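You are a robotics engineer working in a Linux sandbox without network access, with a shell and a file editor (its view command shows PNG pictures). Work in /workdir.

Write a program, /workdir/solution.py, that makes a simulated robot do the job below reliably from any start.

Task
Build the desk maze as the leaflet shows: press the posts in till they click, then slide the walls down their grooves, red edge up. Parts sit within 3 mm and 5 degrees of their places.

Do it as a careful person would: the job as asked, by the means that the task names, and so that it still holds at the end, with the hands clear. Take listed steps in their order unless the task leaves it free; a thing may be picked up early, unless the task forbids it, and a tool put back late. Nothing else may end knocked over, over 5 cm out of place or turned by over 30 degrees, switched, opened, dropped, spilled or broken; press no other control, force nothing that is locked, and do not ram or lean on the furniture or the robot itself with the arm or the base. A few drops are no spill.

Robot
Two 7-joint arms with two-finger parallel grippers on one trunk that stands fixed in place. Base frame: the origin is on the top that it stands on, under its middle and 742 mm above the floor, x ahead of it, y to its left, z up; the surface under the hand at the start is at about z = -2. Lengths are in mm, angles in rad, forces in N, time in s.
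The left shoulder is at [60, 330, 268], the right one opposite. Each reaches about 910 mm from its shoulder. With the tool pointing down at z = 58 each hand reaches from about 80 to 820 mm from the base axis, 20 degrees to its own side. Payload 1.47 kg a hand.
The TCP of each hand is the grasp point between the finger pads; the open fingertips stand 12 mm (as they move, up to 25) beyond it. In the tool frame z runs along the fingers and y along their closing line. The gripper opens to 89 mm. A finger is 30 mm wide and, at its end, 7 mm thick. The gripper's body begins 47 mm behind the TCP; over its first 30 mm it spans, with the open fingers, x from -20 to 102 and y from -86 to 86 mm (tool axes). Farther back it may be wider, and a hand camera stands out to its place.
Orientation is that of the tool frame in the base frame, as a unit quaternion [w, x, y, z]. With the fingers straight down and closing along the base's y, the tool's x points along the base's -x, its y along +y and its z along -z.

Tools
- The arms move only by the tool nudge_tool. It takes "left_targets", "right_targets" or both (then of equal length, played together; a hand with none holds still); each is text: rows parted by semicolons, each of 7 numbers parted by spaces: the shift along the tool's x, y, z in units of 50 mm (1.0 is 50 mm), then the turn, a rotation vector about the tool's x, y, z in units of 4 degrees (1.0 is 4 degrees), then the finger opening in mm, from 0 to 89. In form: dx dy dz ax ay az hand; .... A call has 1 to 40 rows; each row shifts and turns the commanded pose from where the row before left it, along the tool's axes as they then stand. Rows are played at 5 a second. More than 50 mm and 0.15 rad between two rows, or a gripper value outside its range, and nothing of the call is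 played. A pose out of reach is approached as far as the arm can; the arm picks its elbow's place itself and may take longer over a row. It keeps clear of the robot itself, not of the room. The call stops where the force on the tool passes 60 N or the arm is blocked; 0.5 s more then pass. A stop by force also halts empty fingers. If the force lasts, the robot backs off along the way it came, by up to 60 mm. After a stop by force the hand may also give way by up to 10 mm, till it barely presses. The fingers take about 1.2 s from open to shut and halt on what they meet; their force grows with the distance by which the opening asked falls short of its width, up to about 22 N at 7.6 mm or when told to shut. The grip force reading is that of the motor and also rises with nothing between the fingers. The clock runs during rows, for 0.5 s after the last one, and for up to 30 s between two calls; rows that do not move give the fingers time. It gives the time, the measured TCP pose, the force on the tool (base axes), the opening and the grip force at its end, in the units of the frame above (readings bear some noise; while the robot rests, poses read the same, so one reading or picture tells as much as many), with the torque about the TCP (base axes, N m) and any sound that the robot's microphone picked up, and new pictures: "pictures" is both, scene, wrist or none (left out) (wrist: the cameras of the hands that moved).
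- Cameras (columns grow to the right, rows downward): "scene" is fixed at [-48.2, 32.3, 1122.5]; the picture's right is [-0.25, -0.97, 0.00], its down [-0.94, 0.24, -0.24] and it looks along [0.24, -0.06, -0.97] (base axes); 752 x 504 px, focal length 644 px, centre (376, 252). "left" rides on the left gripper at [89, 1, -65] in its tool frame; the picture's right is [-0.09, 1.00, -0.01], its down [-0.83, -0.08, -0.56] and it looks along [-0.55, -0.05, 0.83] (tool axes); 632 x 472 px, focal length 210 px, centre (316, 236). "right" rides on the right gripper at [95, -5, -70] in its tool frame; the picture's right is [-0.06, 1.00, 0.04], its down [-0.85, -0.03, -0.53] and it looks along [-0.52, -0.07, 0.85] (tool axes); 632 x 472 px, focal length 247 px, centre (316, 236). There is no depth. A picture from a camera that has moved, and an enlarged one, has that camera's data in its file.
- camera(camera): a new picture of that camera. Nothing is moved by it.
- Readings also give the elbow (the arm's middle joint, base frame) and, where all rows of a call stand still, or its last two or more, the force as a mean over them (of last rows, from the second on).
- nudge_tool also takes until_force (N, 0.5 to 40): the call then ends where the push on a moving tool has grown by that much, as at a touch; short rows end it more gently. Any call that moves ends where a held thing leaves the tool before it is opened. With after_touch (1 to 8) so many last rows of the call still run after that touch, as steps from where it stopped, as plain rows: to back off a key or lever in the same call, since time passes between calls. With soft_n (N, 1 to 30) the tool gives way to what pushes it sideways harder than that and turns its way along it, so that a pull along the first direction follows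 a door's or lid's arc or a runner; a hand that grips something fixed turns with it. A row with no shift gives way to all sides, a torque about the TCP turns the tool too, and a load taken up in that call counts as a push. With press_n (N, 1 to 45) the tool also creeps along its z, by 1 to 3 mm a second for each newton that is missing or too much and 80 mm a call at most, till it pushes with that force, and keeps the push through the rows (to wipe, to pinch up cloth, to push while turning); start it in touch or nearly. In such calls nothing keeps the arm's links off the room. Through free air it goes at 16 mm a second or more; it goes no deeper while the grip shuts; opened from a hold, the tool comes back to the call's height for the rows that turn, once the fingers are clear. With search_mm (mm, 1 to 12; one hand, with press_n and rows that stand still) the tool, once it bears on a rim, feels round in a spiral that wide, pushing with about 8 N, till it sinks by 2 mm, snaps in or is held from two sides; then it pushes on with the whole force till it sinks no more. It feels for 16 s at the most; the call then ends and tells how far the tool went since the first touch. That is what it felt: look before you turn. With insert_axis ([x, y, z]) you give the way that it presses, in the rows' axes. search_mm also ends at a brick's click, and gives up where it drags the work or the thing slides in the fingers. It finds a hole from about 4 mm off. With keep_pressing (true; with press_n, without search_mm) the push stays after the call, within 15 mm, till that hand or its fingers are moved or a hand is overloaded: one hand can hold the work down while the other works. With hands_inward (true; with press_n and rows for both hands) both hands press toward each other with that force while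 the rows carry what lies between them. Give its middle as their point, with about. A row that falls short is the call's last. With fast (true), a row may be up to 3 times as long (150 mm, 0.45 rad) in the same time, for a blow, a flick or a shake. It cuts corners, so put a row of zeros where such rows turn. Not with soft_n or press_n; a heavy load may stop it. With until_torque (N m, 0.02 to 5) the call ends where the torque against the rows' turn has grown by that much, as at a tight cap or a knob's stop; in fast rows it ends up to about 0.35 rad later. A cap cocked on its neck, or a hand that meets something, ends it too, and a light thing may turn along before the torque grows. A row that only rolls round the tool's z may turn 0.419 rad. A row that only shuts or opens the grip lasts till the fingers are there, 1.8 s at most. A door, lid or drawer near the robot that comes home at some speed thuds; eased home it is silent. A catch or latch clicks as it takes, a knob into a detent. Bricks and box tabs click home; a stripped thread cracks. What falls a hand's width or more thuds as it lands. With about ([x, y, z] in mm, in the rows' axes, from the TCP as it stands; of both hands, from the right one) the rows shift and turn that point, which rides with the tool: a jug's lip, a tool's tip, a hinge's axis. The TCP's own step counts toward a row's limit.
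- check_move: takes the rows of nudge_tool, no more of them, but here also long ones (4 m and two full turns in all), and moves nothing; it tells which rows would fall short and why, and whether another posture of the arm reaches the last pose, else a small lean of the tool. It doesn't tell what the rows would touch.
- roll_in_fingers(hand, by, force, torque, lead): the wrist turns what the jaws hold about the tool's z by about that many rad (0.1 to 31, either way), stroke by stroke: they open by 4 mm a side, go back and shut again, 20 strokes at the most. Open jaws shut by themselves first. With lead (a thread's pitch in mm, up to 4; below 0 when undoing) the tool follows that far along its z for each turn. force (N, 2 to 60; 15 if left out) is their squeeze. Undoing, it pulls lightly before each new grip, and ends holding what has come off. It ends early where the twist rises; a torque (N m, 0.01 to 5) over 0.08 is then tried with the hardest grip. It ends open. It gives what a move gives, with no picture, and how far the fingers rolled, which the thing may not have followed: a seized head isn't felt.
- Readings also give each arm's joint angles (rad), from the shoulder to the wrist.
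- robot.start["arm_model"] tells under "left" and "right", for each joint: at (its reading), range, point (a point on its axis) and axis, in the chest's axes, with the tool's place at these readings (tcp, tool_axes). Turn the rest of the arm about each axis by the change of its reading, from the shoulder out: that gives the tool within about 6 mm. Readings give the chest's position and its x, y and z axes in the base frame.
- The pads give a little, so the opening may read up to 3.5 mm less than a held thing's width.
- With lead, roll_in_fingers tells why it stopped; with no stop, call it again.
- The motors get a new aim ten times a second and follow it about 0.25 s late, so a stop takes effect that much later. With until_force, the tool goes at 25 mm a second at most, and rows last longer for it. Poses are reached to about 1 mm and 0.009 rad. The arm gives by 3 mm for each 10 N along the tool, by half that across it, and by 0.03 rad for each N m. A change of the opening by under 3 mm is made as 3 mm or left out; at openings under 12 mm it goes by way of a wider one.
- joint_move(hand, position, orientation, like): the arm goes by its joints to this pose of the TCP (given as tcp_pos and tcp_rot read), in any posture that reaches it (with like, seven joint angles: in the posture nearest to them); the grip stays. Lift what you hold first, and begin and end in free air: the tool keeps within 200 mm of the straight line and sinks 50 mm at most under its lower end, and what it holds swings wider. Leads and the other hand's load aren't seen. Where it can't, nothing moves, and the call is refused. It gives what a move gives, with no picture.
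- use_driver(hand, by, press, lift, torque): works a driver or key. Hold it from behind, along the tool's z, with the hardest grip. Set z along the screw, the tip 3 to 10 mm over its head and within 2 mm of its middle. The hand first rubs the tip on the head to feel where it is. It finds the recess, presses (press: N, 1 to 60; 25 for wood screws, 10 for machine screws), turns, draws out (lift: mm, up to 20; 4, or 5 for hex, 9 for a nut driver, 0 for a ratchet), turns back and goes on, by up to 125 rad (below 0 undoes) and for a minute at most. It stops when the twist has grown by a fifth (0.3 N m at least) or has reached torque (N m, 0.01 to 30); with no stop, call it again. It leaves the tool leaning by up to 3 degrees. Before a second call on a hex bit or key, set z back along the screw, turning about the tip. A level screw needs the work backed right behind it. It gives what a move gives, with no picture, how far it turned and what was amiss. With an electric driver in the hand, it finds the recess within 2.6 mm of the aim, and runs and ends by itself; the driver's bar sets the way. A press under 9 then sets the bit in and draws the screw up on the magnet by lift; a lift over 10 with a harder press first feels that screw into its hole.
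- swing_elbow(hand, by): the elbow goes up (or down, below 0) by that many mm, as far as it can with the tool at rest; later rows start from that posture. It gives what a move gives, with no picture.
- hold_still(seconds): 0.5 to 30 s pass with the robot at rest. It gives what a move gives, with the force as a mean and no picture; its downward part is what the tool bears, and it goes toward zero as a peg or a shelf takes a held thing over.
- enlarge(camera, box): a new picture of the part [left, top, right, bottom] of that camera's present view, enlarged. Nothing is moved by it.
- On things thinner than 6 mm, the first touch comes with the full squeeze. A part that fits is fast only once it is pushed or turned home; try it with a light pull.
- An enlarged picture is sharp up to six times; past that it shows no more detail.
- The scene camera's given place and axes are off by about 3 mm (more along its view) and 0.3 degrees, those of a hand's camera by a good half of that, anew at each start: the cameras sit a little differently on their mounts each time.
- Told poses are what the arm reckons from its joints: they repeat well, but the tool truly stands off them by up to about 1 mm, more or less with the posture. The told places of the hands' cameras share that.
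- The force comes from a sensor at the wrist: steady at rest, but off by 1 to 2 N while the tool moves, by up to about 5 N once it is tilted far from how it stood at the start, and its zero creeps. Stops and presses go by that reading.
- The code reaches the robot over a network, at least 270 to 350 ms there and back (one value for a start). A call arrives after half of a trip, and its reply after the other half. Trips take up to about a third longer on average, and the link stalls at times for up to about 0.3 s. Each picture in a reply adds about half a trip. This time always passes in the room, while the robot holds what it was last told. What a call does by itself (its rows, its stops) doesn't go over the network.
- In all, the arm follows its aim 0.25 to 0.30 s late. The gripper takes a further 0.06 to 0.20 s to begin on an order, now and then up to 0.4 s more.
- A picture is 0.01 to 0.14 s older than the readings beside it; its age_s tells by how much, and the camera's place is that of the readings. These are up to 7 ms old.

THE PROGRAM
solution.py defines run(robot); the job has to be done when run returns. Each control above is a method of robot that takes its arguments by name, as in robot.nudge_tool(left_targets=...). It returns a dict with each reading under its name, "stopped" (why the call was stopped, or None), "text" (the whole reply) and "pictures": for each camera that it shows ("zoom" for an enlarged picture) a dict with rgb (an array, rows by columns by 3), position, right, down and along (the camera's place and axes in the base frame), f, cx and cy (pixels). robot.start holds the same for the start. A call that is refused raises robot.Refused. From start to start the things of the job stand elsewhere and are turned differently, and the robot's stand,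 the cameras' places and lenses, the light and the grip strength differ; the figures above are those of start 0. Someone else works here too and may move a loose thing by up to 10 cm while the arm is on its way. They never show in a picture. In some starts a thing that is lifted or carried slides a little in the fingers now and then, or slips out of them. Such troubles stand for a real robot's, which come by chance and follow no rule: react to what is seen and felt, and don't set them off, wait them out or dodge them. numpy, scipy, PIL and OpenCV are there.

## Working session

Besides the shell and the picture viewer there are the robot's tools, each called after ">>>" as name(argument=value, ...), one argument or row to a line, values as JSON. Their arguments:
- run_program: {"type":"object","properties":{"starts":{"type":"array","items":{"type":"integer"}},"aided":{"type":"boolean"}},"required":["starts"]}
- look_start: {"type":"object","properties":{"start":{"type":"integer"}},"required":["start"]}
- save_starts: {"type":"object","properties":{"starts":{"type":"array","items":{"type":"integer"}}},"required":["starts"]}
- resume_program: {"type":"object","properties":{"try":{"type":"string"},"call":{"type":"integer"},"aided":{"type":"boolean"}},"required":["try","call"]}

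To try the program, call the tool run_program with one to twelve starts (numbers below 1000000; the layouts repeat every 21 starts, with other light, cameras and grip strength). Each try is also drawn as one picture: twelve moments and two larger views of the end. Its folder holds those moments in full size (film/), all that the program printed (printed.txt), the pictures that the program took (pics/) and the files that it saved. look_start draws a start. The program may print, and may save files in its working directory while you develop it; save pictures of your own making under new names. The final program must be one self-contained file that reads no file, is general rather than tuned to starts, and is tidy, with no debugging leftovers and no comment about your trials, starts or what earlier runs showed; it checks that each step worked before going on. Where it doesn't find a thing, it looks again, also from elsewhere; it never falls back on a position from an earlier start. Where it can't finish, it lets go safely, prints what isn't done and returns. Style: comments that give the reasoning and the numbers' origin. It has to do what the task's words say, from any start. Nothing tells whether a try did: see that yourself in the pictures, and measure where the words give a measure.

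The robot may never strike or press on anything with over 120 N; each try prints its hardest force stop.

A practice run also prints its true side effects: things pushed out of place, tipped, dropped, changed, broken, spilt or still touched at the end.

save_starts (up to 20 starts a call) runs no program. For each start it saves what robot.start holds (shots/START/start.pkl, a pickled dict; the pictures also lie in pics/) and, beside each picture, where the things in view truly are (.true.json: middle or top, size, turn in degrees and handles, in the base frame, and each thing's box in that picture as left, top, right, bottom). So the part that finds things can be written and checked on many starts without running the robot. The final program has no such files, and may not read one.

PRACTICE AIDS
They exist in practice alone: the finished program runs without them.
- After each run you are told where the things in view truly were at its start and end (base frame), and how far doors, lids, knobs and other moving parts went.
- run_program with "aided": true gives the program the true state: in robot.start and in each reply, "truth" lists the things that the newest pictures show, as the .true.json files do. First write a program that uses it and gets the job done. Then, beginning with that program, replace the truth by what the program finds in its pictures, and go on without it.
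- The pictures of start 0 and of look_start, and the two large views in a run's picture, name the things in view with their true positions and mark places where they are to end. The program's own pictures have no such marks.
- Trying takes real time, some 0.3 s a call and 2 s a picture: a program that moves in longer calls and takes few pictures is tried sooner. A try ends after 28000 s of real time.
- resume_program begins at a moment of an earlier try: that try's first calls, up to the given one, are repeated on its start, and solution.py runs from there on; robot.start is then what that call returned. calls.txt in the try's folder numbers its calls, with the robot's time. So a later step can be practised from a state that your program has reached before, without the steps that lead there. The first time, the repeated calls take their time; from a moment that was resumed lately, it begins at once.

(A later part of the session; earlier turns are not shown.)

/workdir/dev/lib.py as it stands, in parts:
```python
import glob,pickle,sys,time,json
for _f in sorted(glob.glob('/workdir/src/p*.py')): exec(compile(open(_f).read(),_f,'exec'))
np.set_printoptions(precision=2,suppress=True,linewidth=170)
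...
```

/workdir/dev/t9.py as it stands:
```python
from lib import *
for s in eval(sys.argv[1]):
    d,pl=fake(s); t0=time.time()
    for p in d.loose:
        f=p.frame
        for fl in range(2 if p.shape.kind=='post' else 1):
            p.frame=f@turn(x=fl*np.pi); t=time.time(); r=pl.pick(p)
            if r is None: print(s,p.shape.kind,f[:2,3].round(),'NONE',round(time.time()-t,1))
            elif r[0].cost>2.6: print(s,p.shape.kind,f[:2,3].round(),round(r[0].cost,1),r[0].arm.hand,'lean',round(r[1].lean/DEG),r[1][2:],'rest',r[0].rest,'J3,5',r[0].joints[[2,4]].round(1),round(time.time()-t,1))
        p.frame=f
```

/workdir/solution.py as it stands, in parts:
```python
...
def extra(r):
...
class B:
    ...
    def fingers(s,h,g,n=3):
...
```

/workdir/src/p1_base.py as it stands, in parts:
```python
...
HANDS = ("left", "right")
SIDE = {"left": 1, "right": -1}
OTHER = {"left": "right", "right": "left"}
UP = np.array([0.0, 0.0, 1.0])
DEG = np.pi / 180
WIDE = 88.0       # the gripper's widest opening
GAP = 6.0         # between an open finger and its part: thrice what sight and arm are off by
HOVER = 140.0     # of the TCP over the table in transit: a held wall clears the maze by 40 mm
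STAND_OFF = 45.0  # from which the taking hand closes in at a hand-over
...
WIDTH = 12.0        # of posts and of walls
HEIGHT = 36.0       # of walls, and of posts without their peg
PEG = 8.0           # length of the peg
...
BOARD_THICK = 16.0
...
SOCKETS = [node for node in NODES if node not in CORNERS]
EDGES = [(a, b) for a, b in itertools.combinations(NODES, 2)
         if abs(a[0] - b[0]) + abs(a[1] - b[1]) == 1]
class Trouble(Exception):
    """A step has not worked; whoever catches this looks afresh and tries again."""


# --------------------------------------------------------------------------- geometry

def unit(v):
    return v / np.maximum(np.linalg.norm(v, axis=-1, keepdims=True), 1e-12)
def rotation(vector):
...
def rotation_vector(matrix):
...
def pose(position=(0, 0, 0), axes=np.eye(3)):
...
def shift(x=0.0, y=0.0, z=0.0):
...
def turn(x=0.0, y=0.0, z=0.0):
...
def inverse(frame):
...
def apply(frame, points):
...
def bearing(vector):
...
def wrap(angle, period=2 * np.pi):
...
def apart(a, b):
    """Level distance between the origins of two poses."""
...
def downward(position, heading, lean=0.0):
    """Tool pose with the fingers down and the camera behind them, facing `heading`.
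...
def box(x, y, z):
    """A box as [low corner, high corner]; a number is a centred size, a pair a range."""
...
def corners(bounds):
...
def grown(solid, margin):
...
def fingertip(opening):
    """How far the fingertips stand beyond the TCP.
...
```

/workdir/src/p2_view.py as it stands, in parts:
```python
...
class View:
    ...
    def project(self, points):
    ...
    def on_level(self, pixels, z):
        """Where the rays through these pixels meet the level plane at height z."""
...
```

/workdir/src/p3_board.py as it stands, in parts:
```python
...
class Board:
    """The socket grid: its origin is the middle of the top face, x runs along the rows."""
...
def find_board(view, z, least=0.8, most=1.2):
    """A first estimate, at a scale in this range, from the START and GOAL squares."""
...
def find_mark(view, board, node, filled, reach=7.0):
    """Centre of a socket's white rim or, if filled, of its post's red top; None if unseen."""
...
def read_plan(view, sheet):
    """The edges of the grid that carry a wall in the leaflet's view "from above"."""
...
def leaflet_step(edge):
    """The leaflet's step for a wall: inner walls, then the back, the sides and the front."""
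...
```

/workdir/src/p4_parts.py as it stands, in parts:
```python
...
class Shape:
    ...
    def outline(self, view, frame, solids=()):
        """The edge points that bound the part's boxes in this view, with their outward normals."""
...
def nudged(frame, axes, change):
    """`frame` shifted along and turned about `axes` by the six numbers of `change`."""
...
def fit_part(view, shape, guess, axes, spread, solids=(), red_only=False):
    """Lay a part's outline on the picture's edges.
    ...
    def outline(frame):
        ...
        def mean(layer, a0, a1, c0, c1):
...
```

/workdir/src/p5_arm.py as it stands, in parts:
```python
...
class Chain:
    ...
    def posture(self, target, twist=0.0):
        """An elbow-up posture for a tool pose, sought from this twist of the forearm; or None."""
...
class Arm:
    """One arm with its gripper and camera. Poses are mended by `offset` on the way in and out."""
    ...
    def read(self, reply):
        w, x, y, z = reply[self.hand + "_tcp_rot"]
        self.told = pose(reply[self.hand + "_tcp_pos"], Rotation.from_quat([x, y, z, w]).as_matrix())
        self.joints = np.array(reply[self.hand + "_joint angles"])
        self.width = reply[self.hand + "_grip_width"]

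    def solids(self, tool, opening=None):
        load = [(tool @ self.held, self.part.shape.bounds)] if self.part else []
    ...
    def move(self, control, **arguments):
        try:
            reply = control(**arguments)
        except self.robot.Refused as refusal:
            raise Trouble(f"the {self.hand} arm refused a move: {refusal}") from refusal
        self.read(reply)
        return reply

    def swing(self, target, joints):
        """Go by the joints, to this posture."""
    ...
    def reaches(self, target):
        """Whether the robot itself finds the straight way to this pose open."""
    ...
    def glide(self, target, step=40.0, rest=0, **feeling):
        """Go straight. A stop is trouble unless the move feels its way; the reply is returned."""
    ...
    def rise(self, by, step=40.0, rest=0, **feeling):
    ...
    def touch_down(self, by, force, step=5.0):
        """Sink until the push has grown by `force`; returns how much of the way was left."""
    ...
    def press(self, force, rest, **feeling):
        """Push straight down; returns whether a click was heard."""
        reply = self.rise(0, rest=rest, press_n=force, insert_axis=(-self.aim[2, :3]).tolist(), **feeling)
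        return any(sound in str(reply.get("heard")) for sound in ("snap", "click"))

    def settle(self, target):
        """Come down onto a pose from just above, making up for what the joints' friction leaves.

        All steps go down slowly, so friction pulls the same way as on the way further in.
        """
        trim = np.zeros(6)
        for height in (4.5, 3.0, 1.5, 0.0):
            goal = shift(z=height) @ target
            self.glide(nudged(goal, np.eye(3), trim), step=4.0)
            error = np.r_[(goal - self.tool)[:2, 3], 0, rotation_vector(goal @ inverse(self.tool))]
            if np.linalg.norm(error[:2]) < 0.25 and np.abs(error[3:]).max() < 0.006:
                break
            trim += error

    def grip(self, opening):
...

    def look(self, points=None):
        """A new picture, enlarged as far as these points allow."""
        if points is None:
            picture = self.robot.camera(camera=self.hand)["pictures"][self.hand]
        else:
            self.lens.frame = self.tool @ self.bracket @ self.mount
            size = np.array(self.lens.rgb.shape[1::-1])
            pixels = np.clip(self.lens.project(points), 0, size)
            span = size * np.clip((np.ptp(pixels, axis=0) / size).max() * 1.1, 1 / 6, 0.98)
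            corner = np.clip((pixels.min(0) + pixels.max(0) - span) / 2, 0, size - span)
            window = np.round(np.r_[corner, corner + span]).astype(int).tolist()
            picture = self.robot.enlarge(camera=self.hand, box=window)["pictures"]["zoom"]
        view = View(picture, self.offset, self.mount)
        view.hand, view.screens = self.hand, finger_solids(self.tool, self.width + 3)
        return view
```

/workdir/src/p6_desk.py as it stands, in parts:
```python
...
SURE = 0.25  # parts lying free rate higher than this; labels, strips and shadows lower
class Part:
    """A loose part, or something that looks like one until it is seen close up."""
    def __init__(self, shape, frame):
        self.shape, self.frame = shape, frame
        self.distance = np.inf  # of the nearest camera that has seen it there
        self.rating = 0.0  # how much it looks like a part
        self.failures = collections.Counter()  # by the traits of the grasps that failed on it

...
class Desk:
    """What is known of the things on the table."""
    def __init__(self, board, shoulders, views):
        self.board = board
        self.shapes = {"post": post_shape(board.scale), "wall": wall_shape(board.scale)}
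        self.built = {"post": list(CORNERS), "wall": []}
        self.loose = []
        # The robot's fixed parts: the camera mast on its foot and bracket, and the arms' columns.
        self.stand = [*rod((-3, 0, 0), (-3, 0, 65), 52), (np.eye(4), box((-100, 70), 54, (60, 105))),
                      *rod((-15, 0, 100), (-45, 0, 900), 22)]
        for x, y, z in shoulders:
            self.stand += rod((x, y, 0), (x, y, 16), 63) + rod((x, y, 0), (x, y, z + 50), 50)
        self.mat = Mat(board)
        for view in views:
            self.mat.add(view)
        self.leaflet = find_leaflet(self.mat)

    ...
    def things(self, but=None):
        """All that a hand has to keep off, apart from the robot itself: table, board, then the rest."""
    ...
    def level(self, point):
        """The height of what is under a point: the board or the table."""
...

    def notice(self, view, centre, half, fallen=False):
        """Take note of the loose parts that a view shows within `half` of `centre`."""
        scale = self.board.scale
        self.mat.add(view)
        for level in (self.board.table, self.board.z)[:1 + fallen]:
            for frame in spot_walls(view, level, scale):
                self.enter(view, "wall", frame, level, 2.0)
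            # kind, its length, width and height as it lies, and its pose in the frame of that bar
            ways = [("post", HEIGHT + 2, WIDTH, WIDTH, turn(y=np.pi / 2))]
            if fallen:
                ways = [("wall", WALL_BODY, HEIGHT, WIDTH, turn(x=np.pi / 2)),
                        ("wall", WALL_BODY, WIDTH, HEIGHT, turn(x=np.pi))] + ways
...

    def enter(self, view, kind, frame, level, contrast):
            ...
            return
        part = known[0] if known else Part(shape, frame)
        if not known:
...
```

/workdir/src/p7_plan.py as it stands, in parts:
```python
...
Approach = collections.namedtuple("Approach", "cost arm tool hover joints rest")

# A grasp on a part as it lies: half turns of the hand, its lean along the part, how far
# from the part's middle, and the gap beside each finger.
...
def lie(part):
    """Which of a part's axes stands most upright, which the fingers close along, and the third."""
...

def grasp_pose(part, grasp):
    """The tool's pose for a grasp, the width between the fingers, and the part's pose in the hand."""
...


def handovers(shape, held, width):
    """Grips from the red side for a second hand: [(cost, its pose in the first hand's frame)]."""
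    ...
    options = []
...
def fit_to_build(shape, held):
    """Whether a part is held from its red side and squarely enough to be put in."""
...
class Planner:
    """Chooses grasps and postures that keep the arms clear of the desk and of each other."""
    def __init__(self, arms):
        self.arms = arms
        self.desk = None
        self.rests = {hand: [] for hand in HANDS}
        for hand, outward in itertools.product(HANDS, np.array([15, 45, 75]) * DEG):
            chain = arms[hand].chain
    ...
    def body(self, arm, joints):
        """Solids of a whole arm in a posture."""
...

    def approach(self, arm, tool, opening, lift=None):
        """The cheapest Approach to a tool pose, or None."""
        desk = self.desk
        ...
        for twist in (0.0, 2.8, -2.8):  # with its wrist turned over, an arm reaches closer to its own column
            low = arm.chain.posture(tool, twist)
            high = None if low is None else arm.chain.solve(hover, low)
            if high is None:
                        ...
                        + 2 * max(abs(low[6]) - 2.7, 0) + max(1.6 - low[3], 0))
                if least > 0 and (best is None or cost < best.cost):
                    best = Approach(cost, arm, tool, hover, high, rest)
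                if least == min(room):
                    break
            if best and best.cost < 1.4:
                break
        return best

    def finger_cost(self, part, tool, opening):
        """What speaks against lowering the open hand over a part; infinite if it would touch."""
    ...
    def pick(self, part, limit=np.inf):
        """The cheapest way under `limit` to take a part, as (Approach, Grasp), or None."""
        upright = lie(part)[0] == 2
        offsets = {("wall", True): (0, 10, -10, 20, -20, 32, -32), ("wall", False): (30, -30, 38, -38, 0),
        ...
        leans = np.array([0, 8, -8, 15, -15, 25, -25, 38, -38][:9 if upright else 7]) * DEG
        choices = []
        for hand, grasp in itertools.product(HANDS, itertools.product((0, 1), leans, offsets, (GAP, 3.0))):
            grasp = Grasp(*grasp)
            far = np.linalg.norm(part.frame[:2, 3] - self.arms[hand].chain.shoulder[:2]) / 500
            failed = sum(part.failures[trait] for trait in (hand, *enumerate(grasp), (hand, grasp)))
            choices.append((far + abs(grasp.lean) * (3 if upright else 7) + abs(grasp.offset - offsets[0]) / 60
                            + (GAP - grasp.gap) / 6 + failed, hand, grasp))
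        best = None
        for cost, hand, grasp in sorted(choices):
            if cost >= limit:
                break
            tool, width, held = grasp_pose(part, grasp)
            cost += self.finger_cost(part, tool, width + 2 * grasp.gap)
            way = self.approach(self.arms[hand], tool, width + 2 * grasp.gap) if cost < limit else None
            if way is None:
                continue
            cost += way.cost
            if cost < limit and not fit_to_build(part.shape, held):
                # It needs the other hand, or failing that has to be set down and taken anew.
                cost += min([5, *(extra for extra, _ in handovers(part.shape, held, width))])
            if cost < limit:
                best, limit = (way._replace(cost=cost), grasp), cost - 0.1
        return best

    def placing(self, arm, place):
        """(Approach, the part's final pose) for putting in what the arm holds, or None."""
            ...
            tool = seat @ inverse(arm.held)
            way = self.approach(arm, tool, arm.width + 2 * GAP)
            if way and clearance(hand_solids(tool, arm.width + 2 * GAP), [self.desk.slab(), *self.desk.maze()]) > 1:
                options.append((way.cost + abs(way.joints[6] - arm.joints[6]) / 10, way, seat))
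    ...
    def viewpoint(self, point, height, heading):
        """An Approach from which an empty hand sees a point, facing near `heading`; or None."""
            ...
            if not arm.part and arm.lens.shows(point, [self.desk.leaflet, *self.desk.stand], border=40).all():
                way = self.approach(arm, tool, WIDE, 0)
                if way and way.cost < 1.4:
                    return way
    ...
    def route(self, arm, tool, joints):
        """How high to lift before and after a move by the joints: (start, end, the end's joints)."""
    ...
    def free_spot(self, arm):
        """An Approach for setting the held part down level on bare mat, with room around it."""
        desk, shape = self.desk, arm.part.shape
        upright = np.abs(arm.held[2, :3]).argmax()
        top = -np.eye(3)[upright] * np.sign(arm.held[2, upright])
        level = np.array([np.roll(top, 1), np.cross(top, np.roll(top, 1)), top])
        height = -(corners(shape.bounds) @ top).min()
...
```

```bash
cd /workdir && python - <<'EOF'
p='/workdir/src/p7_plan.py'; s=open(p).read()
a=s.index('# A grasp on a part as it lies'); b=s.index('def handovers')
s=s[:a]+'''# A grasp on a part as it lies: whether by its ends instead of its sides, half turns of
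# the hand, its lean along the pads, how far off the middle, and the gap beside each finger.
Grasp = collections.namedtuple("Grasp", "endwise flip lean offset gap")


def upright(frame):
    """Which axis of a pose stands most upright."""
    return np.abs(frame[2, :3]).argmax()


def grasp_pose(part, grasp):
    """The tool's pose for a grasp, the width between the fingers, and the part's pose in the hand."""
    frame, bounds = part.frame, part.shape.bounds
    size = bounds[1] - bounds[0]
    thin, long = sorted({0, 1, 2} - {upright(frame)}, key=lambda k: size[k])
    closing, along = (long, thin) if grasp.endwise else (thin, long)
    point = frame[:3, 3] + grasp.offset * frame[:3, along] + bounds[:, closing].mean() * frame[:3, closing]
    # The fingers reach 18 mm down a tall part, and to just over the foot of a low one.
    half = np.abs(frame[2, :3]) @ (bounds[1] * (np.arange(3) != long))
    point[2] += max(half - 18, 1.2 - half + 15 * abs(np.sin(grasp.lean)))
    tool = downward(point, bearing(frame[:, along]) + grasp.flip * np.pi, grasp.lean)
    tool = tool @ shift(z=-fingertip(max(size[closing], 18)))
    # The pads turn the part square and centre it between them.
    held = inverse(tool) @ frame
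    square = held[:3, closing] * np.sign(held[1, closing])
    held[:3, :3] = rotation(unit(np.cross(square, (0, 1, 0))) * np.arccos(min(square[1], 1))) @ held[:3, :3]
    held[1, 3] = -held[1, :3] @ bounds.mean(0)
    return tool, size[closing], held


def grasps(part):
    """The grasps worth trying on a part: [(cost, Grasp)]."""
    standing = upright(part.frame) == 2
    # A part that lies is taken at one end, which leaves room for the other hand.
    offsets = {("wall", True): (0, 10, -10, 20, -20, 32, -32), ("wall", False): (30, -30, 38, -38, 0),
               ("post", True): (0, 8, -8), ("post", False): (-15, -19, -12, -9, 0, 15)}[part.shape.kind, standing]
    holds = [(False, offset, abs(offset - offsets[0]) / 60) for offset in offsets]
    if part.shape.kind == "post" and not standing:
        holds += [(True, offset, 1.0) for offset in (0, 11, -11)]
    leans = np.array([0, 8, -8, 15, -15, 25, -25, 38, -38][:9 if standing else 7]) * DEG
    return [(cost + abs(lean) * (3 if standing else 7) + (GAP - gap) / 6, Grasp(endwise, flip, lean, offset, gap))
            for (endwise, offset, cost), flip, lean, gap in itertools.product(holds, (0, 1), leans, (GAP, 3.0))]


def purchase(shape, held, width):
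    """The area, in square mm, that a pad has in common with the side of the part's body."""
    x, z = np.mgrid[-14.5:15, -24.5:0]
    points = apply(inverse(held), np.stack([x, 0 * x, z + fingertip(width)], -1))
    return (np.abs(points) < shape.bounds[1]).all(-1).sum()


'''+s[b:]
a=s.index('        upright = lie(part)[0] == 2'); b=s.index('    def placing')
s=s[:a]+'''        choices = []
        for hand, (cost, grasp) in itertools.product(HANDS, grasps(part)):
            far = np.linalg.norm(part.frame[:2, 3] - self.arms[hand].chain.shoulder[:2]) / 500
            failed = sum(part.failures[trait] for trait in (hand, *enumerate(grasp), (hand, grasp)))
            choices.append((cost + far + failed, hand, grasp))
        best = None
        for cost, hand, grasp in sorted(choices):
            if cost >= limit:
                break
            tool, width, held = grasp_pose(part, grasp)
            opening = width + 2 * grasp.gap
            cost += max(120 / (purchase(part.shape, held, width) + 1) - 1, 0) ** 2 * 4
            cost += self.finger_cost(part, tool, opening) if cost < limit else 0
            if cost < limit and not fit_to_build(part.shape, held):
                # It needs the other hand or, failing that, has to be set down and taken anew.
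                key = part.shape.kind, tuple(np.round(held[:3] * (10, 10, 10, 1)).flat)
                if key not in self.passing_costs:
                    self.passing_costs[key] = min([4, *(extra for extra, _ in handovers(part.shape, held, width))])
                cost += self.passing_costs[key]
            way = self.approach(self.arms[hand], tool, opening, limit=limit - cost) if cost < limit else None
            if way:
                best, limit = (way._replace(cost=cost + way.cost), grasp), cost + way.cost - 0.1
        return best

'''+s[b:]
s=s.replace("        self.desk = None\n","        self.desk = None\n        self.passing_costs = {}\n")
s=s.replace('''def approach(self, arm, tool, opening, lift=None):
        """The cheapest Approach to a tool pose, or None."""''','''def approach(self, arm, tool, opening, lift=None, limit=np.inf):
        """The cheapest Approach to a tool pose, or None if none costs less than `limit`."""''')
s=s.replace("low = arm.chain.posture(tool, twist)\n","low = arm.chain.posture(tool, twist) if abs(twist) / 2 < limit else None\n")
s=s.replace('''                if least > 0 and (best is None or cost < best.cost):
                    best = Approach(cost, arm, tool, hover, high, rest)
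''','''                if least > 0 and cost < limit:
                    best, limit = Approach(cost, arm, tool, hover, high, rest), cost
''').replace('''            if best and best.cost < 1.4:
                break
''','')
s=s.replace('''way = self.approach(arm, tool, WIDE, 0)
                if way and way.cost < 1.4:''','''way = self.approach(arm, tool, WIDE, 0, limit=1.3)
                if way:''').replace('''way = self.approach(arm, tool, arm.width + 2 * GAP)
                if way and way.cost < 1.4:''','''way = self.approach(arm, tool, arm.width + 2 * GAP, limit=1.3)
                if way:''')
s=s.replace('''        upright = np.abs(arm.held[2, :3]).argmax()
        top = -np.eye(3)[upright] * np.sign(arm.held[2, upright])
''','''        top = -np.eye(3)[upright(arm.held)] * np.sign(arm.held[2, upright(arm.held)])
''')
open(p,'w').write(s)
EOF
cat > src/p8_build.py <<'EOF'


# ---------------------------------------------------------------------------- the job

class Builder:
    """Carries out the job step by step, looking and feeling as it goes."""

    def __init__(self, robot):
        self.arms = {hand: Arm(robot, hand) for hand in HANDS}
        self.planner = Planner(self.arms)
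        self.desk = None
        self.plan = []
        self.losses = []  # places near which a part was last known to be
        self.searches = 0

    # Getting about

    def travel(self, arm, tool, joints):
        """Bring a hand to a pose in free air."""
        near = np.abs(joints - arm.joints).max() < 0.3 and apart(arm.tool, tool) < 40
        if self.desk is None:  # before the survey the hands stay high
            arm.swing(tool, joints)
        elif near:
            arm.glide(tool)
        else:
            start, end, last = self.planner.route(arm, tool, joints)
            if start[2, 3] > arm.tool[2, 3] + 5:
                arm.rise(start[2, 3] - arm.tool[2, 3])
            arm.swing(end, last)
            if end[2, 3] > tool[2, 3] + 1:
                arm.glide(tool)

    def rest(self, arm, number=0):
        tool, joints = self.planner.rests[arm.hand][number]
        if np.abs(joints - arm.joints).max() > 0.3 or np.linalg.norm((tool - arm.tool)[:3, 3]) > 10:
            self.travel(arm, tool, joints)

    def go(self, way):
        self.rest(self.arms[OTHER[way.arm.hand]], way.rest)
        self.travel(way.arm, way.hover, way.joints)

    def look_from(self, arm, tool):
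        """A picture from a pose well above the table, or None if the arm cannot get there."""
        joints = arm.chain.posture(tool)
        if joints is None:
            return None
        self.travel(arm, tool, joints)
        return arm.look()

    # Finding things

    def survey(self):
        """Find the board, calibrate the cameras on it, and take note of all else."""
        for arm in self.arms.values():
            arm.grip(WIDE)
            if arm.tool[2, 3] < 290:
                arm.rise(300 - arm.tool[2, 3])
            self.rest(arm)
        views, board = [], None
        # Each hand looks over its half of the table, inward and outward; then again from elsewhere.
        for ahead, height in ((300, 300), (350, 260), (320, 340)):
            for hand, arm in self.arms.items():
                for aside, heading in ((430, -90), (200, -90), (380, 100)):
                    tool = downward((ahead, SIDE[hand] * aside, height), SIDE[hand] * heading * DEG)
                    views += filter(None, [self.look_from(arm, tool)])
                self.rest(arm)
            sightings = [(find_board(view, BOARD_THICK), view) for view in views]
            sightings = [(apart(guess.frame, view.frame), guess) for guess, view in sightings if guess]
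            if sightings:
                board = min(sightings, key=lambda sighting: sighting[0])[1]
                break
        if board is None:
            raise Trouble("the board is not to be found")
        board = self.retry(lambda attempt: self.calibrate(board, views, attempt))
        self.desk = self.planner.desk = Desk(board, [arm.chain.shoulder for arm in self.arms.values()], views)
        for view in views:
            self.desk.notice(view, view.on_level(view.centre, view.eye[2] / 2), 380)
        self.plan = self.retry(self.read_leaflet)

    @staticmethod
    def retry(step, attempts=4):
        for attempt in range(attempts - 1):
            try:
                return step(attempt)
            except Trouble as trouble:
                print(f"Looking again: {trouble}")
        return step(attempts - 1)

    def calibrate(self, board, views, attempt):
        """Each hand sees the board from two sides and feels its height; all views are then mended."""
        close, touched = [], {}
        for hand, arm in self.arms.items():
            self.rest(self.arms[OTHER[hand]])
            for side in (1, -1):
                place = board.frame @ shift(y=10 * side, z=160 + 15 * attempt)
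                heading = bearing(place[:3, 3] - arm.chain.shoulder) + SIDE[hand] * (0.8 + 0.1 * attempt)
                close += filter(None, [self.look_from(arm, downward(place[:3, 3], heading + (side < 0) * np.pi))])
            arm.grip(30)
            arm.rise(board.z + fingertip(30) + 22 - arm.tool[2, 3])
            if arm.touch_down(50, force=3.0, step=2.0) < 2:
                raise Trouble("the board is not to be felt")
            touched[hand] = arm.told[2, 3] - fingertip(30)
            arm.opening = WIDE
            arm.rise(200)
        board, corrections = calibrate(close, board, touched)
        views += close
        for hand, arm in self.arms.items():
            arm.offset, arm.mount = corrections[hand]
        for view in views:
            view.frame = corrections[view.hand][0] @ view.told @ corrections[view.hand][1]
        log("board", board.numbers, touched, [(a.offset[:3, 3], a.mount[:3, 3]) for a in self.arms.values()])
        return board

    def read_leaflet(self, attempt):
        """The walls of the leaflet's plan, in the order of its steps."""
        sheet, bounds = self.desk.leaflet
        arm = self.arms[HANDS[(attempt + 1) % 2]]
        self.rest(self.arms[OTHER[arm.hand]])
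        place = self.desk.board.frame @ shift(70 - 25 * attempt, 70, 250)
        self.look_from(arm, downward(place[:3, 3], self.desk.board.yaw + np.pi / 2, -0.55))
        middle = bounds.mean(0)
        for across, up in ((1, 0), (0, 0), (1, 1), (0, 1)):  # quarter by quarter, till the plan shows
            quarter = box((middle[0], bounds[across, 0]), (middle[1], bounds[up, 1]), 0)
            try:
                walls = read_plan(arm.look(apply(sheet, corners(quarter))), sheet)
            except Trouble:
                continue
            if all(edge in walls for edge in EDGES if leaflet_step(edge) > 3):  # a maze is closed all round
                log("plan", [w for w in walls if leaflet_step(w) == 3])
                return sorted(walls, key=leaflet_step)
        raise Trouble("the leaflet's plan is not to be read")

    def look_over(self, point, height=230):
        """Look at a place on the table, from another side than last time."""
        self.searches += 1
        way = self.planner.viewpoint(np.r_[point[:2], self.desk.board.table], height, 2.4 * self.searches)
        if way is None:
            return None
        self.go(way)
        way.arm.grip(WIDE)
        return way.arm.look()

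    def search(self, kind):
        """Look for parts of a kind: where one was lost, then all over the table, till one turns up."""
        desk = self.desk
        before = [part for part in desk.loose if part.rating > SURE]
        places = list(apply(desk.mat.plane, [(side * x, y, 0) for x, y in (
            (330, 60), (300, -140), (500, 120), (500, -140), (130, -220), (70, 20)) for side in (1, -1)]))
        while self.losses or places:
            point = (self.losses or places).pop(0)
            view = self.look_over(point)
            if view:
                desk.notice(view, point, 260, fallen=True)
            if any(part.shape.kind == kind and part.rating > SURE and part not in before for part in desk.loose):
                return

    def find_board_again(self):
        """Measure the board's place anew by its posts' red tops, in case it has been pushed."""
        old = self.desk.board
        view = self.look_over(old.frame[:3, 3], 260)
        guess = view and find_board(view, old.z)
        guess = Board(*guess.numbers[:4], old.scale) if guess else old
        tops = [(node, find_mark(view, guess, node, True)) for node in self.desk.built["post"] if view]
        tops = [(node, top) for node, top in tops if top is not None]
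        if len(tops) >= 3:
            def placed(x):
                return Board(x[0], x[1], old.z, x[2], old.scale)

            self.desk.board = placed(least_squares(
                lambda x: np.ravel([(placed(x).at(node)[:3, 3] - top)[:2] for node, top in tops]),
                guess.numbers[[0, 1, 3]], loss="soft_l1").x)
            log("board again", self.desk.board.numbers)

    def examine(self, arm, part):
        """Find a part's exact pose in an enlarged picture; forget the part if it is not there."""
        desk, shape = self.desk, part.shape
        view = arm.look(apply(part.frame, corners(grown(part.solid, 14)[1])))
        standing = part.frame[2, 2] > 0.9
        # A part that lies may have its red side at either end.
        guesses = [nudged(part.frame, np.eye(3), np.r_[0, 0, 0, 0, 0, yaw])
                   for yaw in ((0,) if upright(part.frame) == 2 else (0, np.pi))]
        spread = (6, 6, 0.5, 0.005, 0.005, 0.1) if standing else (8, 8, 0.5, 0.02, 0.02, 0.2)
        others = desk.things(but=part)[1:] + desk.stand
        fits = sorted((fit_part(view, shape, guess, np.eye(3), spread, others, standing) for guess in guesses),
                      key=lambda fit: -fit[1])
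        frame, share = fits[0]
        log("examine", shape.kind, frame[:3, 3], (frame - part.frame)[:3, 3], [f[1] for f in fits], pic=(view, shape, frame))
        if share < 0.55 or (len(fits) > 1 and share < fits[1][1] + 0.08):
            desk.dismiss(part)
            if part.rating > SURE:
                self.losses.append(part.frame[:3, 3])
            raise Trouble(f"there is no {shape.kind} where one was seen")
        part.frame, part.distance, part.rating = frame, 0.0, 2.0

    def inspect(self, arm, also=np.empty((0, 3))):
        """Measure how the part sits in the hand, in a picture that shows the points `also` too."""
        shape, tool = arm.part.shape, arm.tool
        for slide, tilt in ((2.5, 0.06), (14, 0.45)):  # first as if it had stayed put
            guess = tool @ arm.held
            view = arm.look(np.vstack([apply(guess, corners(grown(arm.part.solid, slide)[1])), also]))
            frame, share = fit_part(view, shape, guess, tool[:3, :3], (slide, 0.8, slide, 0.005, tilt, 0.01))
            log("inspect", shape.kind, (inverse(tool) @ frame - arm.held)[:3, 3], rotation_vector(inverse(tool) @ frame @ inverse(arm.held)) / DEG, share, pic=(view, shape, frame))
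            if share > 0.62:
                arm.held = inverse(tool) @ frame
                return view
        raise Trouble(f"the {shape.kind} in the {arm.hand} hand is not to be made out")

    # Handling parts

    def choose(self, kind):
        """The part of this kind that is easiest to take: (part, Approach, Grasp), or None."""
        best, limit = None, np.inf
        for part in sorted(self.desk.loose, key=lambda part: part.cost):
            doubt = 0 if part.rating > SURE else 100 - 200 * part.rating
            if part.shape.kind == kind and doubt < limit:
                choice = self.planner.pick(part, min(limit - doubt, 20))
                part.cost = choice[0].cost + doubt if choice else limit + 1
                if choice:
                    best, limit = (part, *choice), part.cost
        return best

    def fetch(self, kind):
        """Pick up a part of this kind."""
        desk = self.desk
        choice = self.choose(kind)
        if choice is None or (self.losses and choice[0].rating <= SURE):
            self.search(kind)
            choice = self.choose(kind)
        if choice is None:
            desk.dismissed.clear()
            raise Trouble(f"no {kind} is to be found within reach")
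        part, way, grasp = choice
        for _ in range(3):  # a close look may call for another grasp, which needs its own look
            arm, planned = way.arm, way.hover
            log("fetch", kind, part.frame[:3, 3], part.rating, arm.hand, way.cost, grasp, way.rest, way.joints)
            try:
                self.go(way)
                arm.grip(max(arm.opening, 50))
                desk.notice(arm.look(), part.frame[:3, 3], 130)
                self.examine(arm, part)
                choice = self.planner.pick(part, 20)
                if choice is None:
                    raise Trouble(f"there is no room to grasp a {kind}")
                way, grasp = choice
                if way.arm is arm and np.linalg.norm(rotation_vector(inverse(planned) @ way.hover)) < 0.5:
                    return self.take(part, way, grasp)
            except Trouble:
                part.failures.update({arm.hand: 0.4, (arm.hand, grasp): 2, **dict.fromkeys(enumerate(grasp), 0.3)})
                raise
        raise Trouble(f"no grasp on a {kind} stands up to a second look")

    def take(self, part, way, grasp):
        arm = way.arm
        tool, width, held = grasp_pose(part, grasp)
        log("take", arm.hand, way.cost, grasp, way.rest)
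        self.rest(self.arms[OTHER[arm.hand]], way.rest)
        # Fast to just over the tallest things, then feeling the way down between them.
        arm.opening = width + 2 * grasp.gap
        depth = self.desk.level(part.frame[:3, 3]) + 1.1 * HEIGHT + 42 - tool[2, 3]
        arm.glide(shift(z=depth + 5) @ tool)
        arm.settle(shift(z=depth) @ tool, tolerance=grasp.gap / 6)
        if not arm.reaches(tool):
            raise Trouble(f"the {arm.hand} hand cannot get down to a {part.shape.kind}")
        short = arm.touch_down(arm.tool[2, 3] - tool[2, 3], force=4.0)
        if short > 3.5:
            part.distance = np.inf
            raise Trouble("the fingers came down on something")
        arm.grip(0)
        log("gripped", short, arm.width, width, (arm.tool - tool)[:3, 3])
        if not -3.5 < arm.width - width < 1.5:  # the pads give by up to 3.5 mm
            arm.grip(width + 2 * grasp.gap)
            part.distance = np.inf
            raise Trouble(f"the fingers have missed the {part.shape.kind}")
        self.desk.loose.remove(part)
        missed = (inverse(arm.tool) @ tool)[:3, 3]
        arm.part, arm.held = part, shift(missed[0], 0, missed[2]) @ held
        arm.rise(way.hover[2, 3] - arm.tool[2, 3], step=20)

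    def hand_over(self, giver, ways):
        taker = ways[1].arm
        self.travel(giver, ways[0].tool, ways[0].joints)
        self.inspect(giver)
        options = [giver.tool @ relative for _, relative in handovers(giver.part.shape, giver.held, giver.width)]
        target = next((tool for tool in options
                       if np.linalg.norm(rotation_vector(inverse(ways[1].tool) @ tool)) < 0.25), None)
        if target is None:
            return  # the part has shifted so much that this has to be planned anew
        width = np.ptp(giver.part.shape.bounds[:, 1])
        taker.grip(width + 2 * GAP)
        self.travel(taker, target @ shift(z=-STAND_OFF), ways[1].joints)
        taker.glide(target @ shift(z=-22), step=12)
        taker.glide(target, step=4, until_force=5.0)
        if np.linalg.norm((taker.tool - target)[:3, 3]) > 2.5:
            taker.back_off()
            raise Trouble("the hands have touched")
        taker.grip(0)
        log("taken", taker.width, (inverse(target) @ taker.tool)[:3, 3], rotation_vector(inverse(target) @ taker.tool) / DEG)
        if not -3.5 < taker.width - width < 1.5:
            taker.grip(width + 2 * GAP)
            taker.back_off()
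            raise Trouble("the second hand has missed the part")
        taker.part, taker.held = giver.part, squared(giver.part.shape, inverse(taker.tool) @ giver.tool @ giver.held)
        giver.release()
        giver.back_off()

    def set_down(self, arm):
        """Put the held part on a free spot of the table."""
        way = self.planner.free_spot(arm)
        log("set down", way.tool[:3, 3])
        self.go(way)
        arm.glide(shift(z=25) @ way.tool)
        arm.touch_down(27, force=3.0, step=3.0)
        part = Part(arm.part.shape, way.tool @ arm.held)
        part.rating, part.cost = 2.0, 0.0
        self.desk.loose.append(part)
        arm.release()
        arm.rise(way.hover[2, 3] - arm.tool[2, 3], step=20)

    def push_home(self, arm, top, force):
        """Press on a part's top with shut fingertips; returns how far over `top` they end up."""
        arm.grip(0)
        tool = downward(top, bearing(-arm.tool[:, 0])) @ shift(z=-fingertip(0))
        arm.glide(shift(z=max(arm.tool[2, 3] - tool[2, 3], 15)) @ tool)
        arm.touch_down(arm.tool[2, 3] - tool[2, 3] + 3, force=4.0, step=3.0)
        if arm.tool[2, 3] > tool[2, 3] - 2:
            log("push", arm.press(force, rest=8))
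            arm.rise(8)
            arm.touch_down(12, force=3.0, step=2.0)
        height = arm.tool[2, 3] - tool[2, 3]
        arm.rise(30)
        log("pushed", height)
        return height

    def press_post(self, way, seat, node):
        """Press the held post into a socket till it clicks, and see that it stands there."""
        arm, board = way.arm, self.desk.board
        arm.glide(shift(z=32) @ way.tool)
        view = self.inspect(arm, apply(board.at(node), corners(box(30, 30, 0))))
        socket = find_mark(view, board, node, False)
        if socket is None:
            raise Lost("the socket is not where it was")
        log("socket", node, socket - board.at(node)[:3, 3])
        seat = shift(*(socket - seat[:3, 3])[:2]) @ seat
        peg = PEG * board.scale
        arm.settle(shift(z=peg + 2) @ seat @ inverse(arm.held))
        log("settled", (arm.tool @ arm.held - seat)[:3, 3], rotation_vector(arm.tool @ arm.held @ inverse(seat)) / DEG)
        short = arm.touch_down((arm.tool @ arm.held - seat)[2, 3] + 1, force=4.0, step=2.0)
        clicked = arm.clicked or arm.press(30, rest=8, search_mm=3) or arm.press(45, rest=8, search_mm=3)
        log("pressed", short, clicked, (arm.tool @ arm.held - seat)[:3, 3], rotation_vector(arm.tool @ arm.held @ inverse(seat)) / DEG)
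        if (arm.tool @ arm.held - seat)[2, 3] > peg - 1:
            raise Trouble("the peg has not found its socket")
        arm.release()
        arm.rise(45, step=20)
        top = find_mark(arm.look(apply(board.at(node, HEIGHT), corners(box(30, 30, 0)))), board, node, True)
        log("top", None if top is None else top - socket)
        # The camera looks aslant, so a post that stands proud seems to be off its socket.
        if top is not None and clicked and np.linalg.norm((top - socket)[:2]) < 1.5:
            return
        if abs(self.push_home(arm, socket + HEIGHT * board.scale * UP, 45)) > 1.5:
            self.losses.append(socket)
            raise Trouble("the post has not gone home")

    def slide_wall(self, way, seat, edge):
        """Slide the held wall down between two posts, and see that it is level with them."""
        arm, board = way.arm, self.desk.board
        height = HEIGHT * board.scale
        # From 50 mm to the side the camera sees both posts past the wall and the fingers.
        aside = 50 * seat[:3, 1] * np.sign(seat[:3, 1] @ (board.frame - seat)[:3, 3])
        arm.glide(shift(*aside) @ shift(z=height + 22) @ way.tool, step=25)
        view = self.inspect(arm, np.vstack([apply(board.at(node, HEIGHT), corners(box(22, 22, 0))) for node in edge]))
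        tops = [find_mark(view, board, node, True, reach=5) for node in edge]
        if any(top is None for top in tops):
            raise Lost("the posts are not where they were")
        log("tops", edge, [top - board.at(n, HEIGHT)[:3, 3] for top, n in zip(tops, edge)])
        twist = wrap(bearing(tops[1] - tops[0]) - bearing(seat[:, 0]), np.pi)
        seat = shift(*(np.mean(tops, 0) - seat[:3, 3])[:2]) @ seat @ turn(z=twist)
        arm.glide(shift(z=height + 10) @ seat @ inverse(arm.held), step=15)
        arm.settle(shift(z=height + 2) @ seat @ inverse(arm.held))
        log("settled", (arm.tool @ arm.held - seat)[:3, 3], rotation_vector(arm.tool @ arm.held @ inverse(seat)) / DEG)

        def left():
            return (arm.tool @ arm.held - seat)[2, 3]

        arm.touch_down(left() + 2, force=5.0, step=3.0)
        log("lowered", left())
        if left() > height - 5:  # it stands on the posts: feel for the grooves
            arm.press(10, rest=8, search_mm=2.5)
            log("searched", (arm.tool @ arm.held - seat)[:3, 3])
        if 1 < left() < height - 2:
            arm.touch_down(left() + 2, force=15.0, step=3.0)
            log("lowered", left())
        if left() > 10:
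            raise Trouble("the wall has not found its grooves")
        shape = arm.part.shape
        arm.release()
        arm.rise(60, step=20)
        view = arm.look(apply(seat, corners(shape.bounds * 1.2)))
        frame, share = fit_part(view, shape, seat, seat[:3, :3], (0.8, 1.2, 12, 0.01, 0.1, 0.02), red_only=True)
        off = np.abs(apply(frame, corners(shape.bounds)) - apply(seat, corners(shape.bounds))).max()
        log("wall", (inverse(seat) @ frame)[:3, 3], off, share, pic=(view, shape, frame))
        if share > 0.6 and off < 1.8:
            return
        if abs(self.push_home(arm, seat[:3, 3] + height / 2 * UP, 20)) > 1.5:
            self.losses.append(seat[:3, 3])
            raise Trouble("the wall has not gone home")

    def advance(self, kind, place):
        """Take the next step toward having a part at this place."""
        arm = next((arm for arm in self.arms.values() if arm.part), None)
        if arm is None:
            return self.fetch(kind)
        fresh = arm.part.setbacks < 3  # otherwise a new grip is worth a try
        placing = fresh and self.planner.placing(arm, place)
        meeting = fresh and not placing and self.planner.meeting(arm)
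        if placing:
            self.go(placing[0])
            (self.press_post if kind == "post" else self.slide_wall)(*placing, place)
            self.desk.built[kind].append(place)
        elif meeting:
            self.rest(meeting[1].arm)
            self.hand_over(arm, meeting)
        else:
            self.set_down(arm)

    def recover(self):
        """After trouble: find out what the hands still hold, and lift them clear."""
        for arm in self.arms.values():
            if arm.part:
                arm.rise(0, rest=4)
                arm.part.setbacks += 1
                if arm.width < WIDTH / 3:
                    print(f"A {arm.part.shape.kind} has slipped out of the {arm.hand} hand.")
                    self.losses.append(arm.tool[:3, 3])
                    arm.release()
            if arm.tool[2, 3] < self.desk.board.table + HOVER - 20:
                arm.rise(self.desk.board.table + HOVER - arm.tool[2, 3], step=15)

    def put(self, kind, place):
        """Keep at it until a part of this kind sits at its place."""
        trouble = None
        for _ in range(40):
            try:
                if trouble:
                    self.recover()
                if isinstance(trouble, Lost):
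                    self.find_board_again()
                trouble = None
                self.advance(kind, place)
            except Trouble as error:
                trouble = error
                print(f"Trying again: {error}")
            if place in self.desk.built[kind]:
                log("BUILT", kind, place)
                return
        raise Trouble(f"the {kind} at {place} would not go in")

    def build(self):
        self.survey()
        for node in SOCKETS:
            self.put("post", node)
        for edge in self.plan:
            self.put("wall", edge)

    def finish(self):
        """Put down whatever is still held and take the hands away."""
        for arm in sorted(self.arms.values(), key=lambda arm: arm.part is None):
            try:
                if self.desk:
                    self.recover()
                if arm.part:
                    self.set_down(arm)
                self.rest(arm)
            except Trouble as trouble:
                print(f"The {arm.hand} hand stays where it is: {trouble}")


def run(robot):
    builder = Builder(robot)
    try:
        builder.build()
        print("The maze is built.")
    except Trouble as trouble:
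        built = builder.desk.built if builder.desk else {"post": [], "wall": []}
        print(f"Not finished: {trouble}.")
        print("Posts missing:", [node for node in SOCKETS if node not in built["post"]])
        print("Walls missing:", [edge for edge in builder.plan if edge not in built["wall"]] or "all")
    builder.finish()
EOF
python - <<'EOF'
def sub(p,*pairs):
    p='/workdir/src/'+p; s=open(p).read()
    for a,b in pairs:
        assert s.count(a)==1,(p,a,s.count(a)); s=s.replace(a,b)
    open(p,'w').write(s)
sub('p1_base.py',('''tries again."""
''','''tries again."""


class Lost(Trouble):
    """The board does not seem to be where it was."""
'''))
sub('p5_arm.py',('''        reply = self.rise(0, rest=rest, press_n=force, insert_axis=(-self.aim[2, :3]).tolist(), **feeling)
        return any(sound in str(reply.get("heard")) for sound in ("snap", "click"))
''','''        self.rise(0, rest=rest, press_n=force, insert_axis=(-self.aim[2, :3]).tolist(), **feeling)
        return self.clicked
'''),('''_grip_width"]
''','''_grip_width"]
        self.clicked = any(sound in str(reply.get("heard")) for sound in ("snap", "click"))
'''),("def settle(self, target):","def settle(self, target, tolerance=0.25):"),("< 0.25 and np.abs(error[3:]).max() < 0.006:","< tolerance and np.abs(error[3:]).max() < tolerance / 40:"),
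('''    def look(self''','''    def release(self):
        self.part = self.held = None
        self.grip(self.width + 2 * GAP)

    def back_off(self):
        self.glide(self.offset @ self.aim @ shift(z=-STAND_OFF - 15), step=20)

    def look(self'''),
('''        self.read(reply)
        return reply
''','''        self.read(reply)
        log(None, reply, self.hand)
        return reply
'''))
sub('p6_desk.py',('''        self.failures =''','''        self.cost = 1.0  # of taking it, when last planned
        self.setbacks = 0  # while in a hand
        self.failures ='''),("        self.loose = []\n","        self.loose = []\n        self.dismissed = []  # what has turned out not to be a part\n"),
('''        part = known[0] if known''','''        if rating <= SURE and any(apart(other, frame) < 25 for other in self.dismissed):
            return
        part = known[0] if known'''),
('''    def notice(''','''    def dismiss(self, part):
        self.loose.remove(part)
        self.dismissed.append(part.frame)

    def notice('''))
sub('p7_plan.py',('''    # The pads turn the part square and centre it between them.
    held = inverse(tool) @ frame
    square = held[:3, closing] * np.sign(held[1, closing])
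    held[:3, :3] = rotation(unit(np.cross(square, (0, 1, 0))) * np.arccos(min(square[1], 1))) @ held[:3, :3]
    held[1, 3] = -held[1, :3] @ bounds.mean(0)
    return tool, size[closing], held
''','''    return tool, size[closing], squared(part.shape, inverse(tool) @ frame)
'''),('''def grasp_pose(''','''def squared(shape, held):
    """A part's pose in the hand once the pads have turned it square and centred it."""
    closing = np.abs(held[1, :3]).argmax()
    normal = held[:3, closing] * np.sign(held[1, closing])
    axes = rotation(unit(np.cross(normal, (0, 1, 0))) * np.arccos(min(normal[1], 1))) @ held[:3, :3]
    return pose((held[0, 3], -axes[1] @ shape.bounds.mean(0), held[2, 3]), axes)


def grasp_pose('''))
EOF
cat > dev/sub.py <<'EOF'
def sub(p,*pairs):
    import glob
    p=glob.glob('/workdir/src/'+p+'*')[0]; s=open(p).read()
    for a,b in pairs:
        if isinstance(a,tuple):
            assert s.count(a[0])==1,(p,a[0],s.count(a[0])); i=s.index(a[0]); j=s.index(a[1],i) if a[1] else len(s); s=s[:i]+b+s[j:]
        else:
            assert s.count(a)==1,(p,a,s.count(a)); s=s.replace(a,b)
    open(p,'w').write(s)
EOF
cat > dev/dbg.py <<'EOF'


_S = {"t": 0, "n": 0}
np.set_printoptions(precision=2, suppress=True, linewidth=200)
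def _f(x):
    if isinstance(x, (float, np.floating)): return "%.2f" % x
    if isinstance(x, dict): return _f(list(x.values()))
    if isinstance(x, (list, tuple)): return "(" + ",".join(_f(v) for v in x) + ")"
    if isinstance(x, np.ndarray): return "[" + " ".join("%.2f" % v if abs(v) < 10 else "%.1f" % v for v in x.flat) + "]"
    return str(x)
def log(what, *a, pic=None):
    if what is None:
        r, h = a; _S["t"] = r["t"]
        st = r["stopped"] or ""
        if r.get("heard") or (st and "as much as was asked" not in st):
            print("%6.1f   .. %s %s heard=%s F=%s w=%s" % (r["t"], r[h + "_tcp_pos"], st[:130], r.get("heard"), r[h + "_ft_force"], r[h + "_grip_width"]), flush=True)
        return
    name = ""
    if pic:
        v, shape, frame = pic; im = np.ascontiguousarray(np.clip(v.rgb, 0, 255).astype(np.uint8)[:, :, ::-1])
        _S["n"] += 1; name = "d%03d" % _S["n"]
        import pickle
        d = dict(v.__dict__); d["rgb"] = cv2.imencode(".jpg", im, [cv2.IMWRITE_JPEG_QUALITY, 97, cv2.IMWRITE_JPEG_SAMPLING_FACTOR, cv2.IMWRITE_JPEG_SAMPLING_FACTOR_444])[1]
        pickle.dump((d, shape.kind, shape.bounds[1, 2] / 18, frame, what), open(name + ".pkl", "wb"))
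        p, n, r = shape.outline(v, frame)
        for q, rr in zip(v.project(apply(frame, p)), r):
            cv2.circle(im, (int(q[0] * 8), int(q[1] * 8)), 12, (255, 255, 0) if rr else (255, 0, 0), -1, cv2.LINE_AA, 3)
        cv2.putText(im, name, (4, 20), 0, 0.7, (0, 255, 255), 2); cv2.imwrite(name + ".jpg", im)
    print("%6.1f %s %s %s" % (_S["t"], what, " ".join(_f(x) for x in a), name), flush=True)
EOF
cat > dev/mk.py <<'EOF'
# python dev/mk.py [final | extra.py]
import sys,glob,re
s=''.join(open(f).read() for f in sorted(glob.glob('/workdir/src/p*.py')))
if sys.argv[1:]==['final']:
    s=''.join(l for l in s.splitlines(True) if not re.match(r'\s*log\(',l))
else:
    s+=open('/workdir/dev/dbg.py').read()+''.join(open(f).read() for f in sys.argv[1:])
open('/workdir/solution.py','w').write(s); compile(s,'solution.py','exec'); print(s.count('\n'),'lines')
EOF
cd dev; python - <<'EOF'
from sub import sub
sub('p8',('''            log("push", arm.press(force, rest=8))
''','''            arm.press(force, rest=8)
'''))
EOF
python mk.py; python -m pyflakes ../solution.py 2>&1 | head; timeout 250 python t9.py "[25,34,35,39]" | grep -E "NONE|\] ([6-9]|1[0-9])\."; df -h /workdir | tail -1
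```

```text
1716 lines
python3.13: No module named pyflakes
25 post [112. 230.] 8.0 left lean -15 (np.float64(-0.2617993877991494), 15, 6.0) rest 0 J3,5 [-1.  -0.8] 6.3
25 post [74. 53.] 9.6 left lean -15 (np.float64(-0.2617993877991494), 0, 6.0) rest 0 J3,5 [-0.   0.3] 7.0
25 post [74. 53.] 9.4 left lean -15 (np.float64(-0.2617993877991494), 0, 6.0) rest 0 J3,5 [-0.   0.3] 7.0
25 post [ 137. -412.] 10.1 right lean -15 (np.float64(-0.2617993877991494), 15, 6.0) rest 0 J3,5 [0.2 3. ] 7.8
34 post [440. 108.] 8.3 left lean 0 (np.float64(0.0), -11, 3.0) rest 0 J3,5 [-0. -0.] 0.4
34 post [440. 108.] NONE 0.2
34 post [443. 113.] 8.2 left lean 0 (np.float64(0.0), 0, 3.0) rest 0 J3,5 [-0. -0.] 0.2
34 post [443. 113.] NONE 0.2
35 post [442. 174.] 6.0 left lean 0 (np.float64(0.0), 11, 6.0) rest 0 J3,5 [-0. -0.] 0.3
35 post [486. 380.] 6.8 left lean -8 (np.float64(-0.13962634015954636), 0, 6.0) rest 0 J3,5 [-0.   0.2] 0.4
35 post [ 581. -153.] 6.2 right lean 0 (np.float64(0.0), -11, 6.0) rest 0 J3,5 [0. 0.] 0.2
35 post [ 581. -153.] 6.1 right lean 0 (np.float64(0.0), 11, 6.0) rest 0 J3,5 [0. 0.] 0.2
39 post [591. 263.] NONE 0.2
39 post [591. 263.] NONE 0.2
39 post [519. 113.] 7.2 left lean 0 (np.float64(0.0), 0, 3.0) rest 0 J3,5 [-0. -0.] 0.2
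39 post [519. 113.] 7.2 left lean 0 (np.float64(0.0), 0, 3.0) rest 0 J3,5 [-0. -0.] 0.2
/dev/vda        252G  2.5G   79G   4% /
```

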